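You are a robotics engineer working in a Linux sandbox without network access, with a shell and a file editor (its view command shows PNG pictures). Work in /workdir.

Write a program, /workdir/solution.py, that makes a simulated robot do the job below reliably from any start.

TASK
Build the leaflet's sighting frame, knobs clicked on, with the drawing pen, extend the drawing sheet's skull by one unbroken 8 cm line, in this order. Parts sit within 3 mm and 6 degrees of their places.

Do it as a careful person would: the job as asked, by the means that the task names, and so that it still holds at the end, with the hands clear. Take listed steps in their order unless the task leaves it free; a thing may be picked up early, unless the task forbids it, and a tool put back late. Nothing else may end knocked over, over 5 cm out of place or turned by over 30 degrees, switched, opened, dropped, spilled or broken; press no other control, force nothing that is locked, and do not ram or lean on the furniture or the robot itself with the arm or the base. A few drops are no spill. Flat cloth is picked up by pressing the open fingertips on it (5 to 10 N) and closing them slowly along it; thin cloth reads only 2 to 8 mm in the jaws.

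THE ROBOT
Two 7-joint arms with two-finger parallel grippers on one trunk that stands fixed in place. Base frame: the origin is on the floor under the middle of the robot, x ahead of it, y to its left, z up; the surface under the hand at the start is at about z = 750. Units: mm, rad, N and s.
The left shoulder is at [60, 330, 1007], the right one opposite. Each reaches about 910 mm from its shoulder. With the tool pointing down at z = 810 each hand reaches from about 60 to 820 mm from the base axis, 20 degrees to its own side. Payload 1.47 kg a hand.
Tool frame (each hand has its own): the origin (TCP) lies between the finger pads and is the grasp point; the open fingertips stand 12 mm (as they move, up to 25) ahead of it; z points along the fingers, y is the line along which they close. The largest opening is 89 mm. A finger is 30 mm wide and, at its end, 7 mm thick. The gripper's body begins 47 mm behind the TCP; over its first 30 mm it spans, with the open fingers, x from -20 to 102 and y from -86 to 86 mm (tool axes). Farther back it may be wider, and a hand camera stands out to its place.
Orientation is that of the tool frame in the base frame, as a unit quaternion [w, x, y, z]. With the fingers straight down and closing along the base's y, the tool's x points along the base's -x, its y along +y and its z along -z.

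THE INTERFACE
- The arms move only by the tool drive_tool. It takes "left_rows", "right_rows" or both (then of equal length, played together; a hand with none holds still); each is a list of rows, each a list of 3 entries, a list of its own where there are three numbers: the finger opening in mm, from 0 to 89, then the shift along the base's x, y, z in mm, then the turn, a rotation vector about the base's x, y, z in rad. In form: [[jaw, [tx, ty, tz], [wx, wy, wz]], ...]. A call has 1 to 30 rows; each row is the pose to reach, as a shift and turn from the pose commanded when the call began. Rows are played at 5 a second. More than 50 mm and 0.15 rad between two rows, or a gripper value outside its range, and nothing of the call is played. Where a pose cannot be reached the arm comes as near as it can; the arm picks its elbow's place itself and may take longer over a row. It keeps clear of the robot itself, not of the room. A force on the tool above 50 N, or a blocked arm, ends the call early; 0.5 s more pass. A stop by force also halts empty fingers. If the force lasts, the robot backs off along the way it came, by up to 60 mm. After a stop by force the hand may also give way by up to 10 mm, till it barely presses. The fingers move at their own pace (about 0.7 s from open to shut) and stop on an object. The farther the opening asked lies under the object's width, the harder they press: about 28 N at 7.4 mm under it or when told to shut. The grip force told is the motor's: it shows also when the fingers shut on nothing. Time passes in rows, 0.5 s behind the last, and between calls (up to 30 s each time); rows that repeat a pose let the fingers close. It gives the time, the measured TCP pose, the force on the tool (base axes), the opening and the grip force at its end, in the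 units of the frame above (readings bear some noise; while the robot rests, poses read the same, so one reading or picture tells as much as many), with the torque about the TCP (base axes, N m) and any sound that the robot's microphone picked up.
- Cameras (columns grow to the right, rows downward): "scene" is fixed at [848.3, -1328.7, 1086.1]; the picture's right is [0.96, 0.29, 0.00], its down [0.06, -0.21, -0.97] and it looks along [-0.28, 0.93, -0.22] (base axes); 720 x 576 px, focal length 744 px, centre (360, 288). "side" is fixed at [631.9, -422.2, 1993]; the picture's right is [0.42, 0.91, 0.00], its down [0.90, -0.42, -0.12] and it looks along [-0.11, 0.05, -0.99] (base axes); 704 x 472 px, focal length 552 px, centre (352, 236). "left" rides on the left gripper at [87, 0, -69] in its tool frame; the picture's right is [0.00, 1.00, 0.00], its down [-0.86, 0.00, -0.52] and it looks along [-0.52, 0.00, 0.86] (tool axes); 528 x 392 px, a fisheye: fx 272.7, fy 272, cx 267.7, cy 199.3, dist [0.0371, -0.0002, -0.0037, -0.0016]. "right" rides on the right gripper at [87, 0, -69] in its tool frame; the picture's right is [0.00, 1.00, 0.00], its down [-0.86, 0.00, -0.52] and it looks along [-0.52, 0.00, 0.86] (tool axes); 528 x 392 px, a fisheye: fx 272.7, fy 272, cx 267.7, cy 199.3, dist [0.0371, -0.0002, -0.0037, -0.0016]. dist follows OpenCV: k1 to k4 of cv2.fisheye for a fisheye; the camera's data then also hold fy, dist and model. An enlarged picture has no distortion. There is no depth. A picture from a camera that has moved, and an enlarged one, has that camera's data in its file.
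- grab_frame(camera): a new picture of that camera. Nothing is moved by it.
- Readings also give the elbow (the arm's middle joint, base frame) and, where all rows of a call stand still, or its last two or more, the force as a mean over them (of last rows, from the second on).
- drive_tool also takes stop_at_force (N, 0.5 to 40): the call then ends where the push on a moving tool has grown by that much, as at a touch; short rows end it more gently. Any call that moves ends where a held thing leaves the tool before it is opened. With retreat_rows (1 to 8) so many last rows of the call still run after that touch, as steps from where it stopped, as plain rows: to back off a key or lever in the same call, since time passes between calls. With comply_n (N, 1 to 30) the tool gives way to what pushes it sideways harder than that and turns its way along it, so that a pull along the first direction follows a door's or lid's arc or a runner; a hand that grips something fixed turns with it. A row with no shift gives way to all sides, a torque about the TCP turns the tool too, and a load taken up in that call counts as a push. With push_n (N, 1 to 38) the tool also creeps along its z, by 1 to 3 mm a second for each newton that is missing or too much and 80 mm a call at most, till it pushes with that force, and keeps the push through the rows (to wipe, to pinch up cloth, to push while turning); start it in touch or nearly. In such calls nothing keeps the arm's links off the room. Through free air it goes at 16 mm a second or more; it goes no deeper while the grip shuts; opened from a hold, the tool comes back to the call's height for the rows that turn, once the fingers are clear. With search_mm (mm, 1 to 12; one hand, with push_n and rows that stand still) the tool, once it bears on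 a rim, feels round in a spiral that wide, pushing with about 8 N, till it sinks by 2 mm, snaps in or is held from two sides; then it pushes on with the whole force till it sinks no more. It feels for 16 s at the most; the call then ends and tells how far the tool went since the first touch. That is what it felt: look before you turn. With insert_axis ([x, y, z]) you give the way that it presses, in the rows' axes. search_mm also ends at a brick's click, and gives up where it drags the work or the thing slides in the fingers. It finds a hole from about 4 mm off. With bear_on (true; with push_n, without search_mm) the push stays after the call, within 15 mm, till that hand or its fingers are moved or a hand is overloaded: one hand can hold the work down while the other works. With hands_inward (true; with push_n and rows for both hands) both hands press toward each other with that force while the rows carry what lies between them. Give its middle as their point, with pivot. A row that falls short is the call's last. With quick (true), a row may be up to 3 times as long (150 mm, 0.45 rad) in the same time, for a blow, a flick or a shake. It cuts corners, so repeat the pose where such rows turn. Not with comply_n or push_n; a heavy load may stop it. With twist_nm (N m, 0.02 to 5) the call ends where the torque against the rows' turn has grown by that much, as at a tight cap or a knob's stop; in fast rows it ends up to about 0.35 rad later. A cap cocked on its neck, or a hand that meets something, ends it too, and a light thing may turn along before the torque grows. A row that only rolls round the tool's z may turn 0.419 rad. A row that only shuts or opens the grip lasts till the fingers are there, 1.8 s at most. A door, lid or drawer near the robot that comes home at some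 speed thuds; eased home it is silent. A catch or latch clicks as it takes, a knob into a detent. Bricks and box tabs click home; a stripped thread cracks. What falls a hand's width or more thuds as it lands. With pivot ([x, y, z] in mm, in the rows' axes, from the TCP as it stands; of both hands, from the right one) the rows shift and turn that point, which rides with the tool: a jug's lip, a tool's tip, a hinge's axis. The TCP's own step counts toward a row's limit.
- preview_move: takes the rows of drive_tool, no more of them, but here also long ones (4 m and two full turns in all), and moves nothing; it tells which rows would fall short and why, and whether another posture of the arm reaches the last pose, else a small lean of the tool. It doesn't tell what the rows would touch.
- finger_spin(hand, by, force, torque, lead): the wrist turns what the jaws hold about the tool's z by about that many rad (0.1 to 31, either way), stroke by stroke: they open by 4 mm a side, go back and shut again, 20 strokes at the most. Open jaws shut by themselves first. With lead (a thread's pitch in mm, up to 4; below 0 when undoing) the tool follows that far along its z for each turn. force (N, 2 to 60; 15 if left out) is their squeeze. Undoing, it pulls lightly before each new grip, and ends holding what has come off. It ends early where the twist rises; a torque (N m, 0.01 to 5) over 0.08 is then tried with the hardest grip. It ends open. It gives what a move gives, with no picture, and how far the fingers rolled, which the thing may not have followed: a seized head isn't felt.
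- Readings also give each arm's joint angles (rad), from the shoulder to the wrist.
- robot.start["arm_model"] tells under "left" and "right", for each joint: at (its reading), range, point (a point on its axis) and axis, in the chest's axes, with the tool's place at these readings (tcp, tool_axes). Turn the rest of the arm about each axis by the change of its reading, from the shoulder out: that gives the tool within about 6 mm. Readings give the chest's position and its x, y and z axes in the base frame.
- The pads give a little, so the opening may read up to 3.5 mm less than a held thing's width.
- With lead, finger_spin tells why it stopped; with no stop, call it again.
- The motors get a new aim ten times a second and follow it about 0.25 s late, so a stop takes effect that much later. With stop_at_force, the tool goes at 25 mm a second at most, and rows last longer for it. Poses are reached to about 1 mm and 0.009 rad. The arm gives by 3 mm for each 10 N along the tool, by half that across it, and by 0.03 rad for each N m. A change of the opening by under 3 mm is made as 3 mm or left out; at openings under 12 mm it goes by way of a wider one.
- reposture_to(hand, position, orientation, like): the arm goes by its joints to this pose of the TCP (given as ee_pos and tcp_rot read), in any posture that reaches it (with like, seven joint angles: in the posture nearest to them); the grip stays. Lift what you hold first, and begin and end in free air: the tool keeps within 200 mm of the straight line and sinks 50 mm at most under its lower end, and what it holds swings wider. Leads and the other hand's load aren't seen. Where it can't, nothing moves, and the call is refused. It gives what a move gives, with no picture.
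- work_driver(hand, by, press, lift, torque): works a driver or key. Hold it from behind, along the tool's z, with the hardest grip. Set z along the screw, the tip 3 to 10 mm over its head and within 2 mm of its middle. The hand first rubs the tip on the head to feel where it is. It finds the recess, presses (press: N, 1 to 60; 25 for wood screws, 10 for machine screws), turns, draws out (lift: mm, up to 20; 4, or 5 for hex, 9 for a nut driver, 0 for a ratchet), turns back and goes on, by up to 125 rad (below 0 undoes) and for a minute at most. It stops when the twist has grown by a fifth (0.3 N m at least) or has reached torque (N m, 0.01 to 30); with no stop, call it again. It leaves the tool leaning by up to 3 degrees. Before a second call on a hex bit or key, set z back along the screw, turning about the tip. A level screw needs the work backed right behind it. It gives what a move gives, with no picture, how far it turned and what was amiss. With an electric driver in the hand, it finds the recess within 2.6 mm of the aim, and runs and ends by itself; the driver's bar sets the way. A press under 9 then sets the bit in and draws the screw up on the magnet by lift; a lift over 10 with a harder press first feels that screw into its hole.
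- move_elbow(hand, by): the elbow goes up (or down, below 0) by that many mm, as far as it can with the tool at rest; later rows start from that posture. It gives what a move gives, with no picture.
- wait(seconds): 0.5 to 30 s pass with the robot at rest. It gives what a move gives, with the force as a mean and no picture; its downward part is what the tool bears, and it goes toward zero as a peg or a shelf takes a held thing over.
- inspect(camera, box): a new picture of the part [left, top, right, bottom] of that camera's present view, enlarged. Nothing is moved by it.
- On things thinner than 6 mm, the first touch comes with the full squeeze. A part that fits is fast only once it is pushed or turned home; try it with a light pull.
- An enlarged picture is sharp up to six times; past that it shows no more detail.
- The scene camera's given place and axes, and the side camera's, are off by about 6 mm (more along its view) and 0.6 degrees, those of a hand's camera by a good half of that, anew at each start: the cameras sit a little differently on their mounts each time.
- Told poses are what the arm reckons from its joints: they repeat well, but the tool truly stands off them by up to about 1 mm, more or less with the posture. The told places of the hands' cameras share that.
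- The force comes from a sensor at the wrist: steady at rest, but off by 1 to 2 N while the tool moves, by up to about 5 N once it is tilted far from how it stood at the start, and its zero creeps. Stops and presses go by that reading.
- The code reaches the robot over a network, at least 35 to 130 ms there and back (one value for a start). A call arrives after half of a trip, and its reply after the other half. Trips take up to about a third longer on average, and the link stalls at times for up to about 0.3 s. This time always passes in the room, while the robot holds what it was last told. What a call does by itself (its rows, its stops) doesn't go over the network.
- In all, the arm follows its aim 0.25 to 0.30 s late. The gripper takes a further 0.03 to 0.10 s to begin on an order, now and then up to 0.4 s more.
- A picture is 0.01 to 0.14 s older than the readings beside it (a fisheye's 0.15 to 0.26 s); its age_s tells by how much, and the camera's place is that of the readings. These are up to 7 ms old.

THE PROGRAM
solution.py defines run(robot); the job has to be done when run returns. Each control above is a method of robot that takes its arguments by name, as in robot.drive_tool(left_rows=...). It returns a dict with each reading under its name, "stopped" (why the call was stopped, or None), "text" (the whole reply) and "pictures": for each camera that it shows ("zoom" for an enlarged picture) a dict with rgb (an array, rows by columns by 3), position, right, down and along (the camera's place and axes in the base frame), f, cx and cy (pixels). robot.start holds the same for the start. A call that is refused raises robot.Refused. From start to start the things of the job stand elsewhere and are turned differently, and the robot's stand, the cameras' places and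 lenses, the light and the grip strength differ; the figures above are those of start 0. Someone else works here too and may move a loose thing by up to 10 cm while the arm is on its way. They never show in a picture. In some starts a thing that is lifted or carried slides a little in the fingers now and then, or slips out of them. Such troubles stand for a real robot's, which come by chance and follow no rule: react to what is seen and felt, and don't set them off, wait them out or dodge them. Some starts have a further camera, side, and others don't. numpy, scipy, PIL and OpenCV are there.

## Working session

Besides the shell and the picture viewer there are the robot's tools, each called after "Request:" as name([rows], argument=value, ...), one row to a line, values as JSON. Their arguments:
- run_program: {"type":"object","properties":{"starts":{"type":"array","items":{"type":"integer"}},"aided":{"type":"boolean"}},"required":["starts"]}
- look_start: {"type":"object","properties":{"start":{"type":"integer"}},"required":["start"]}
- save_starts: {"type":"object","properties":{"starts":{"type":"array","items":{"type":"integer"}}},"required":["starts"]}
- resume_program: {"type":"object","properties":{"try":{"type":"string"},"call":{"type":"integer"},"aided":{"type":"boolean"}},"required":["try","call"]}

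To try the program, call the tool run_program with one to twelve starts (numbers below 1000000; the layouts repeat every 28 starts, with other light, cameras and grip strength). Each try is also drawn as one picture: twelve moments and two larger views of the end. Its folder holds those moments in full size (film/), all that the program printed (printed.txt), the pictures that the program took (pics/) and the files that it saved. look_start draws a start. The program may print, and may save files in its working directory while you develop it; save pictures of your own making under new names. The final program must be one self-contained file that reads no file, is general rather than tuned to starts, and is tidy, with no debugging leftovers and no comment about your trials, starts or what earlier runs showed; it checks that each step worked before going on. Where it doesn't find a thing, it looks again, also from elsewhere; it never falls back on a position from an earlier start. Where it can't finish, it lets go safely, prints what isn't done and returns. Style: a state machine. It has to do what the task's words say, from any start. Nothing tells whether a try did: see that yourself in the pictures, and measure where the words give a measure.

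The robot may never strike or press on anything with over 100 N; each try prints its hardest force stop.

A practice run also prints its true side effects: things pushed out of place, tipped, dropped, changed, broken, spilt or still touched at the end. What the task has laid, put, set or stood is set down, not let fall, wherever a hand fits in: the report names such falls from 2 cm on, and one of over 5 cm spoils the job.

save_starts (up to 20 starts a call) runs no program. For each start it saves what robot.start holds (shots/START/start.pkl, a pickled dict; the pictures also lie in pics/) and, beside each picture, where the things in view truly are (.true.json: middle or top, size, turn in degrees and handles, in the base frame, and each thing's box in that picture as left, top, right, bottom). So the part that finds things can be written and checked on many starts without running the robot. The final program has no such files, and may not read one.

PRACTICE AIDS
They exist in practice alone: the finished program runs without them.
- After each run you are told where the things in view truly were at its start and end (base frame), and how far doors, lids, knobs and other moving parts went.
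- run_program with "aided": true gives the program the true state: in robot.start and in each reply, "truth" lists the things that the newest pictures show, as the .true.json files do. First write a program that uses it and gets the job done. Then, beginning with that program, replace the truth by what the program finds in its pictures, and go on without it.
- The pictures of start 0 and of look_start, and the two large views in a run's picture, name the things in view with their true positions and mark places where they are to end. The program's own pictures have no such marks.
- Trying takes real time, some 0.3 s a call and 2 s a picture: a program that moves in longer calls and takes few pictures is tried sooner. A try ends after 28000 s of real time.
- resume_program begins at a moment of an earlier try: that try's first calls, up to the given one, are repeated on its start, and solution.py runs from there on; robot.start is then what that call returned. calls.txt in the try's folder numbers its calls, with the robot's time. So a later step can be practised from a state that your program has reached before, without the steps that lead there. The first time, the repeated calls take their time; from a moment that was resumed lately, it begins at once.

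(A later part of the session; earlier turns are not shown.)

Request:
run_program(starts=[3,4,14,15,16,17], aided=true)

```text
start 3: the program ran to its end; ended at 159 s after 96 calls; force stops 0; side effects: none; picture: runs/028_start3/film.png
truly, at the start (base frame, mm): frame base middle [401.0, -321.0, 761.0], turned 0.0 degrees; grooved post middle [478.0, 28.0, 836.0], turned -90.0 degrees; grooved post middle [478.0, -47.0, 836.0], turned -90.0 degrees; bottom rail middle [343.0, 173.0, 778.0], turned -90.0 degrees; grid pane middle [476.0, 168.0, 806.0], turned -90.0 degrees; top rail middle [408.0, 163.0, 780.0], turned -90.0 degrees; sight rod middle [413.0, 13.0, 790.0], turned -90.0 degrees; sight sleeve middle [413.0, -52.0, 788.0], turned -90.0 degrees; peep sight middle [323.0, 63.0, 792.0], turned -90.0 degrees; post knob middle [338.0, 3.0, 778.0], turned -90.0 degrees; post knob middle [346.0, -236.0, 760.0], turned 3.0 degrees; drawing pen middle [697.0, -75.0, 756.0], turned -173.0 degrees; drawing sheet middle [700.0, -204.0, 750.0], its own corners [[552.0, 1.0, 750.0], [550.0, -410.0, 758.0], [848.0, -410.0, 754.0], [848.0, 10.0, 754.0]], 100% lying open; frame board middle [398.0, 83.0, 764.0], turned -90.0 degrees; graphite pencil middle [666.0, -473.0, 754.0], turned -2.0 degrees; pen cap middle [690.0, -16.0, 758.0], turned -173.0 degrees
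truly, at the end (base frame, mm): frame base middle [401.0, -321.0, 761.0], turned 0.0 degrees; grooved post middle [520.0, -330.0, 759.0], turned -174.0 degrees; grooved post middle [321.0, -273.0, 836.0], turned 0.0 degrees; bottom rail middle [343.0, 173.0, 778.0], turned -90.0 degrees; grid pane middle [476.0, 168.0, 806.0], turned -90.0 degrees; top rail middle [408.0, 163.0, 780.0], turned -90.0 degrees; sight rod middle [413.0, 13.0, 790.0], turned -90.0 degrees; sight sleeve middle [413.0, -52.0, 788.0], turned -90.0 degrees; peep sight middle [323.0, 63.0, 792.0], turned -90.0 degrees; post knob middle [338.0, 3.0, 778.0], turned -90.0 degrees; post knob middle [346.0, -236.0, 760.0], turned 3.0 degrees; drawing pen middle [697.0, -75.0, 756.0], turned -173.0 degrees; drawing sheet middle [700.0, -204.0, 750.0], its own corners [[552.0, 1.0, 750.0], [550.0, -410.0, 758.0], [848.0, -410.0, 754.0], [848.0, 10.0, 754.0]], 100% lying open; graphite pencil middle [666.0, -473.0, 754.0], turned -2.0 degrees; dip pen middle [665.0, -527.0, 754.0], turned 95.0 degrees; ink brush middle [675.0, -584.0, 754.0], turned -95.0 degrees
SUMMARY seated 1 calls 96 events ['62:the post slipped out of the fingers', 'CRASH in bands] for rows in bands])\n                                  ~~~~~~~~~~~^^^^^^^^^^^^^^^^^^\n  File "solution.py", line 785, in scores\n    return sum(outline) / len(outline) * (np.sqrt(sum(core) / len(core)) if core else 1)\n           ~~~~~~~~~~~~~^~~~~~~~~~~~~~\nZeroDivisionError: division by zero\n']

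start 4: the program ran to its end; ended at 1070 s after 624 calls; force stops 0; side effects: none; picture: runs/028_start4/film.png
truly, at the start (base frame, mm): frame base middle [384.0, -175.0, 761.0], turned -104.0 degrees; grooved post middle [451.0, 130.0, 836.0], turned -94.0 degrees; grooved post middle [445.0, 55.0, 836.0], turned -94.0 degrees; bottom rail middle [327.0, 285.0, 778.0], turned -94.0 degrees; grid pane middle [459.0, 270.0, 806.0], turned -94.0 degrees; top rail middle [391.0, 270.0, 780.0], turned -94.0 degrees; sight rod middle [385.0, 120.0, 790.0], turned -94.0 degrees; sight sleeve middle [380.0, 55.0, 788.0], turned -94.0 degrees; peep sight middle [299.0, 176.0, 792.0], turned -94.0 degrees; post knob middle [309.0, 116.0, 778.0], turned -94.0 degrees; post knob middle [305.0, 56.0, 778.0], turned -94.0 degrees; drawing pen middle [697.0, 25.0, 756.0], turned -173.0 degrees; drawing sheet middle [700.0, -104.0, 750.0], its own corners [[552.0, 101.0, 750.0], [550.0, -310.0, 758.0], [848.0, -310.0, 754.0], [848.0, 110.0, 754.0]], 100% lying open; frame board middle [375.0, 191.0, 764.0], turned -94.0 degrees; brown wrapping paper middle [674.0, 353.0, 752.0], its own corners [[553.0, 465.0, 750.0], [608.0, 241.0, 752.0], [800.0, 229.0, 753.0], [740.0, 534.0, 756.0]], 100% lying open; buff packing paper middle [709.0, 358.0, 752.0], its own corners [[589.0, 524.0, 756.0], [594.0, 211.0, 760.0], [824.0, 204.0, 761.0], [829.0, 524.0, 756.0]], 100% lying open
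truly, at the end (base frame, mm): frame base middle [384.0, -175.0, 761.0], turned -104.0 degrees; grooved post middle [412.0, -264.0, 836.0], turned 76.0 degrees; grooved post middle [450.0, -108.0, 836.0], turned -104.0 degrees; bottom rail middle [431.0, -186.0, 782.0], turned -104.0 degrees; grid pane middle [431.0, -185.0, 844.0], turned 76.0 degrees; top rail middle [431.0, -185.0, 902.0], turned -104.0 degrees; sight rod middle [385.0, 120.0, 790.0], turned -94.0 degrees; sight sleeve middle [380.0, 55.0, 788.0], turned -94.0 degrees; peep sight middle [299.0, 176.0, 792.0], turned -94.0 degrees; post knob middle [424.0, 459.0, 760.0], turned -17.0 degrees; post knob middle [305.0, 56.0, 778.0], turned -94.0 degrees; drawing pen middle [697.0, 25.0, 756.0], turned -173.0 degrees; drawing sheet middle [700.0, -104.0, 750.0], its own corners [[552.0, 101.0, 750.0], [550.0, -310.0, 758.0], [848.0, -310.0, 754.0], [848.0, 110.0, 754.0]], 100% lying open; frame leaflet middle [371.0, -518.0, 883.0], turned -91.0 degrees
SUMMARY seated 5 calls 624 events ['drop', '158:the knob slipped out of the fingers', '308:the fingers met something beside the knob', '393:the knob is not where it was']

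start 14: the program ran to its end; ended at 1629 s after 882 calls; force stops 0; side effects: none; picture: runs/028_start14/film.png
truly, at the start (base frame, mm): frame base middle [442.0, -142.0, 761.0], turned -23.0 degrees; grooved post middle [481.0, 177.0, 836.0], turned -97.0 degrees; grooved post middle [471.0, 102.0, 836.0], turned -97.0 degrees; bottom rail middle [364.0, 337.0, 778.0], turned -97.0 degrees; grid pane middle [496.0, 316.0, 806.0], turned -97.0 degrees; top rail middle [428.0, 319.0, 780.0], turned -97.0 degrees; sight rod middle [414.0, 170.0, 790.0], turned -97.0 degrees; sight sleeve middle [406.0, 105.0, 788.0], turned -97.0 degrees; peep sight middle [331.0, 230.0, 792.0], turned -97.0 degrees; post knob middle [339.0, 169.0, 778.0], turned -97.0 degrees; post knob middle [331.0, 110.0, 778.0], turned -97.0 degrees; drawing pen middle [747.0, 75.0, 756.0], turned -173.0 degrees; drawing sheet middle [750.0, -54.0, 750.0], its own corners [[602.0, 151.0, 750.0], [600.0, -260.0, 758.0], [898.0, -260.0, 754.0], [898.0, 160.0, 754.0]], 100% lying open; frame board middle [408.0, 241.0, 764.0], turned -97.0 degrees; brown wrapping paper middle [724.0, 403.0, 752.0], its own corners [[603.0, 515.0, 750.0], [658.0, 291.0, 752.0], [850.0, 279.0, 753.0], [790.0, 584.0, 756.0]], 100% lying open; pen cap middle [740.0, 134.0, 758.0], turned -173.0 degrees
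truly, at the end (base frame, mm): frame base middle [443.0, -142.0, 761.0], turned -23.0 degrees; grooved post middle [535.0, -129.0, 836.0], turned -23.0 degrees; grooved post middle [388.0, -67.0, 836.0], turned -23.0 degrees; bottom rail middle [462.0, -98.0, 782.0], turned 157.0 degrees; grid pane middle [462.0, -98.0, 844.0], turned -23.0 degrees; top rail middle [462.0, -98.0, 902.0], turned -23.0 degrees; sight rod middle [414.0, 170.0, 790.0], turned -97.0 degrees; sight sleeve middle [406.0, 105.0, 788.0], turned -97.0 degrees; peep sight middle [331.0, 230.0, 792.0], turned -97.0 degrees; post knob middle [485.0, -56.0, 760.0], turned 16.0 degrees; post knob middle [331.0, 110.0, 778.0], turned -97.0 degrees; drawing pen middle [747.0, 75.0, 756.0], turned -173.0 degrees; drawing sheet middle [750.0, -54.0, 750.0], its own corners [[602.0, 151.0, 750.0], [600.0, -260.0, 758.0], [898.0, -260.0, 754.0], [898.0, 160.0, 754.0]], 100% lying open
SUMMARY seated 5 calls 882 events ['drop', '94:the bottom rail slipped out of the fingers', '146:the bottom rail slipped out of the fingers', '228:there is no free way for the left arm', 'drop', '309:the top rail slipped out of the fingers', '365:the top rail stops 10 mm short of its seat', '403:the knob is not where it was', '590:the knob slipped out of the fingers']

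start 15: the program ran to its end; ended at 1747 s after 950 calls; force stops 0; side effects: none; picture: runs/028_start15/film.png
truly, at the start (base frame, mm): frame base middle [449.0, -226.0, 761.0], turned -80.0 degrees; grooved post middle [500.0, 38.0, 836.0], turned -88.0 degrees; grooved post middle [503.0, -37.0, 836.0], turned -88.0 degrees; bottom rail middle [361.0, 178.0, 778.0], turned -88.0 degrees; grid pane middle [494.0, 177.0, 806.0], turned -88.0 degrees; top rail middle [426.0, 170.0, 780.0], turned -88.0 degrees; sight rod middle [436.0, 20.0, 790.0], turned -88.0 degrees; sight sleeve middle [438.0, -45.0, 788.0], turned -88.0 degrees; peep sight middle [344.0, 68.0, 792.0], turned -88.0 degrees; post knob middle [361.0, 8.0, 778.0], turned -88.0 degrees; post knob middle [363.0, -52.0, 778.0], turned -88.0 degrees; drawing pen middle [747.0, -25.0, 756.0], turned -173.0 degrees; drawing sheet middle [750.0, -154.0, 750.0], its own corners [[602.0, 51.0, 750.0], [600.0, -360.0, 758.0], [898.0, -360.0, 754.0], [898.0, 60.0, 754.0]], 100% lying open; frame board middle [419.0, 90.0, 764.0], turned -88.0 degrees; frame leaflet middle [423.0, -586.0, 883.0], turned -95.0 degrees
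truly, at the end (base frame, mm): frame base middle [449.0, -226.0, 761.0], turned -80.0 degrees; grooved post middle [511.0, -296.0, 836.0], turned -80.0 degrees; grooved post middle [483.0, -139.0, 836.0], turned 100.0 degrees; bottom rail middle [496.0, -217.0, 782.0], turned -80.0 degrees; grid pane middle [496.0, -217.0, 844.0], turned -80.0 degrees; top rail middle [497.0, -218.0, 902.0], turned -80.0 degrees; sight rod middle [398.0, -235.0, 790.0], turned 123.0 degrees; sight sleeve middle [398.0, -236.0, 792.0], turned -123.0 degrees; peep sight middle [398.0, -236.0, 836.0], turned -80.0 degrees; post knob middle [483.0, -139.0, 917.0], turned -80.0 degrees; post knob middle [511.0, -296.0, 917.0], turned -170.0 degrees; drawing pen middle [749.0, -25.0, 756.0], turned -173.0 degrees; drawing sheet middle [750.0, -153.0, 750.0], its own corners [[604.0, 53.0, 750.0], [599.0, -358.0, 758.0], [897.0, -360.0, 754.0], [900.0, 60.0, 754.0]], 100% lying open; frame leaflet middle [423.0, -586.0, 883.0], turned -95.0 degrees
SUMMARY seated 11 calls 950 events ['drop', '85:the bottom rail slipped out of the fingers', '178:the grid pane is not in its place', 'drop', '328:the sight rod slipped out of the fingers', 'drop', '428:the sight sleeve slipped out of the fingers', 'drop', '629:the peep sight slipped out of the fingers', '892:the line has a gap']

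start 16: the program ran to its end; ended at 138 s after 81 calls; force stops 0; side effects: none; picture: runs/028_start16/film.png
truly, at the start (base frame, mm): frame base middle [443.0, -290.0, 761.0], turned 6.0 degrees; grooved post middle [470.0, 57.0, 836.0], turned -90.0 degrees; grooved post middle [471.0, -18.0, 836.0], turned -90.0 degrees; bottom rail middle [335.0, 201.0, 778.0], turned -90.0 degrees; grid pane middle [468.0, 197.0, 806.0], turned -90.0 degrees; top rail middle [400.0, 191.0, 780.0], turned -90.0 degrees; sight rod middle [406.0, 41.0, 790.0], turned -90.0 degrees; sight sleeve middle [279.0, -142.0, 770.0], turned -175.0 degrees; peep sight middle [315.0, 91.0, 792.0], turned -90.0 degrees; post knob middle [331.0, 31.0, 778.0], turned -90.0 degrees; post knob middle [326.0, -135.0, 760.0], turned -112.0 degrees; drawing pen middle [742.0, -10.0, 756.0], turned -177.0 degrees; drawing sheet middle [750.0, -154.0, 750.0], its own corners [[602.0, 51.0, 750.0], [600.0, -359.0, 758.0], [898.0, -360.0, 754.0], [898.0, 60.0, 754.0]], 100% lying open; frame board middle [390.0, 111.0, 764.0], turned -90.0 degrees; frame leaflet middle [422.0, -616.0, 883.0], turned -91.0 degrees; graphite pencil middle [716.0, -423.0, 754.0], turned -2.0 degrees
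truly, at the end (base frame, mm): frame base middle [443.0, -290.0, 761.0], turned 6.0 degrees; grooved post middle [470.0, 57.0, 836.0], turned -90.0 degrees; grooved post middle [369.0, -172.0, 759.0], turned -56.0 degrees; bottom rail middle [335.0, 201.0, 778.0], turned -90.0 degrees; grid pane middle [468.0, 197.0, 806.0], turned -90.0 degrees; top rail middle [400.0, 191.0, 780.0], turned -90.0 degrees; sight rod middle [406.0, 41.0, 790.0], turned -90.0 degrees; sight sleeve middle [279.0, -142.0, 770.0], turned -175.0 degrees; peep sight middle [315.0, 91.0, 792.0], turned -90.0 degrees; post knob middle [331.0, 31.0, 778.0], turned -90.0 degrees; post knob middle [326.0, -135.0, 760.0], turned -112.0 degrees; drawing pen middle [742.0, -10.0, 756.0], turned -177.0 degrees; drawing sheet middle [750.0, -154.0, 750.0], its own corners [[602.0, 51.0, 750.0], [600.0, -359.0, 758.0], [898.0, -360.0, 754.0], [898.0, 60.0, 754.0]], 100% lying open; graphite pencil middle [716.0, -423.0, 754.0], turned -2.0 degrees; pen cap middle [739.0, 49.0, 758.0], turned -178.0 degrees; dip pen middle [715.0, -477.0, 754.0], turned 95.0 degrees
SUMMARY seated 0 calls 81 events ['drop', '45:the post slipped out of the fingers', 'CRASH in bands] for rows in bands])\n                                  ~~~~~~~~~~~^^^^^^^^^^^^^^^^^^\n  File "solution.py", line 785, in scores\n    return sum(outline) / len(outline) * (np.sqrt(sum(core) / len(core)) if core else 1)\n           ~~~~~~~~~~~~~^~~~~~~~~~~~~~\nZeroDivisionError: division by zero\n']

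start 17: the program ran to its end; ended at 2798 s after 1441 calls; force stops 0; side effects: none; picture: runs/028_start17/film.png
truly, at the start (base frame, mm): frame base middle [397.0, -297.0, 761.0], turned -82.0 degrees; grooved post middle [500.0, -10.0, 836.0], turned -91.0 degrees; grooved post middle [498.0, -85.0, 836.0], turned -91.0 degrees; bottom rail middle [369.0, 138.0, 778.0], turned -91.0 degrees; grid pane middle [502.0, 130.0, 806.0], turned -91.0 degrees; top rail middle [433.0, 127.0, 780.0], turned -91.0 degrees; sight rod middle [435.0, -23.0, 790.0], turned -91.0 degrees; sight sleeve middle [433.0, -88.0, 788.0], turned -91.0 degrees; peep sight middle [346.0, 29.0, 792.0], turned -91.0 degrees; post knob middle [360.0, -32.0, 778.0], turned -91.0 degrees; post knob middle [358.0, -92.0, 778.0], turned -91.0 degrees; drawing pen middle [747.0, -75.0, 756.0], turned -173.0 degrees; drawing sheet middle [750.0, -204.0, 750.0], its own corners [[602.0, 1.0, 750.0], [600.0, -410.0, 758.0], [898.0, -410.0, 754.0], [898.0, 10.0, 754.0]], 100% lying open; frame board middle [421.0, 47.0, 764.0], turned -91.0 degrees
truly, at the end (base frame, mm): frame base middle [397.0, -296.0, 761.0], turned -82.0 degrees; grooved post middle [455.0, -369.0, 836.0], turned -82.0 degrees; grooved post middle [434.0, -210.0, 836.0], turned 98.0 degrees; bottom rail middle [444.0, -290.0, 782.0], turned -82.0 degrees; grid pane middle [444.0, -289.0, 844.0], turned -82.0 degrees; top rail middle [445.0, -290.0, 902.0], turned -82.0 degrees; sight rod middle [345.0, -303.0, 790.0], turned -146.0 degrees; sight sleeve middle [345.0, -303.0, 792.0], turned 24.0 degrees; peep sight middle [288.0, -53.0, 758.0], turned 6.0 degrees; post knob middle [434.0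, -210.0, 917.0], turned -83.0 degrees; post knob middle [455.0, -369.0, 917.0], turned -172.0 degrees; drawing pen middle [747.0, -75.0, 756.0], turned -173.0 degrees; drawing sheet middle [750.0, -204.0, 750.0], its own corners [[602.0, 1.0, 750.0], [600.0, -410.0, 758.0], [898.0, -410.0, 754.0], [898.0, 10.0, 754.0]], 100% lying open; frame leaflet middle [433.0, -663.0, 883.0], turned -90.0 degrees
SUMMARY seated 9 calls 1441 events ['81:the fingers met something beside the bottom rail', 'drop', '130:the bottom rail slipped out of the fingers', '326:the top rail slipped out of the fingers', 'drop', '467:the sight rod slipped out of the fingers', '531:the sight rod stops 9 mm short of its seat', '572:the sight rod stops 9 mm short of its seat', '612:the sight rod stops 10 mm short of its seat', 'drop', '702:the sight sleeve slipped out of the fingers', 'drop', '778:the peep sight slipped out of the fingers', '1072:there is no free way for the right arm']
```

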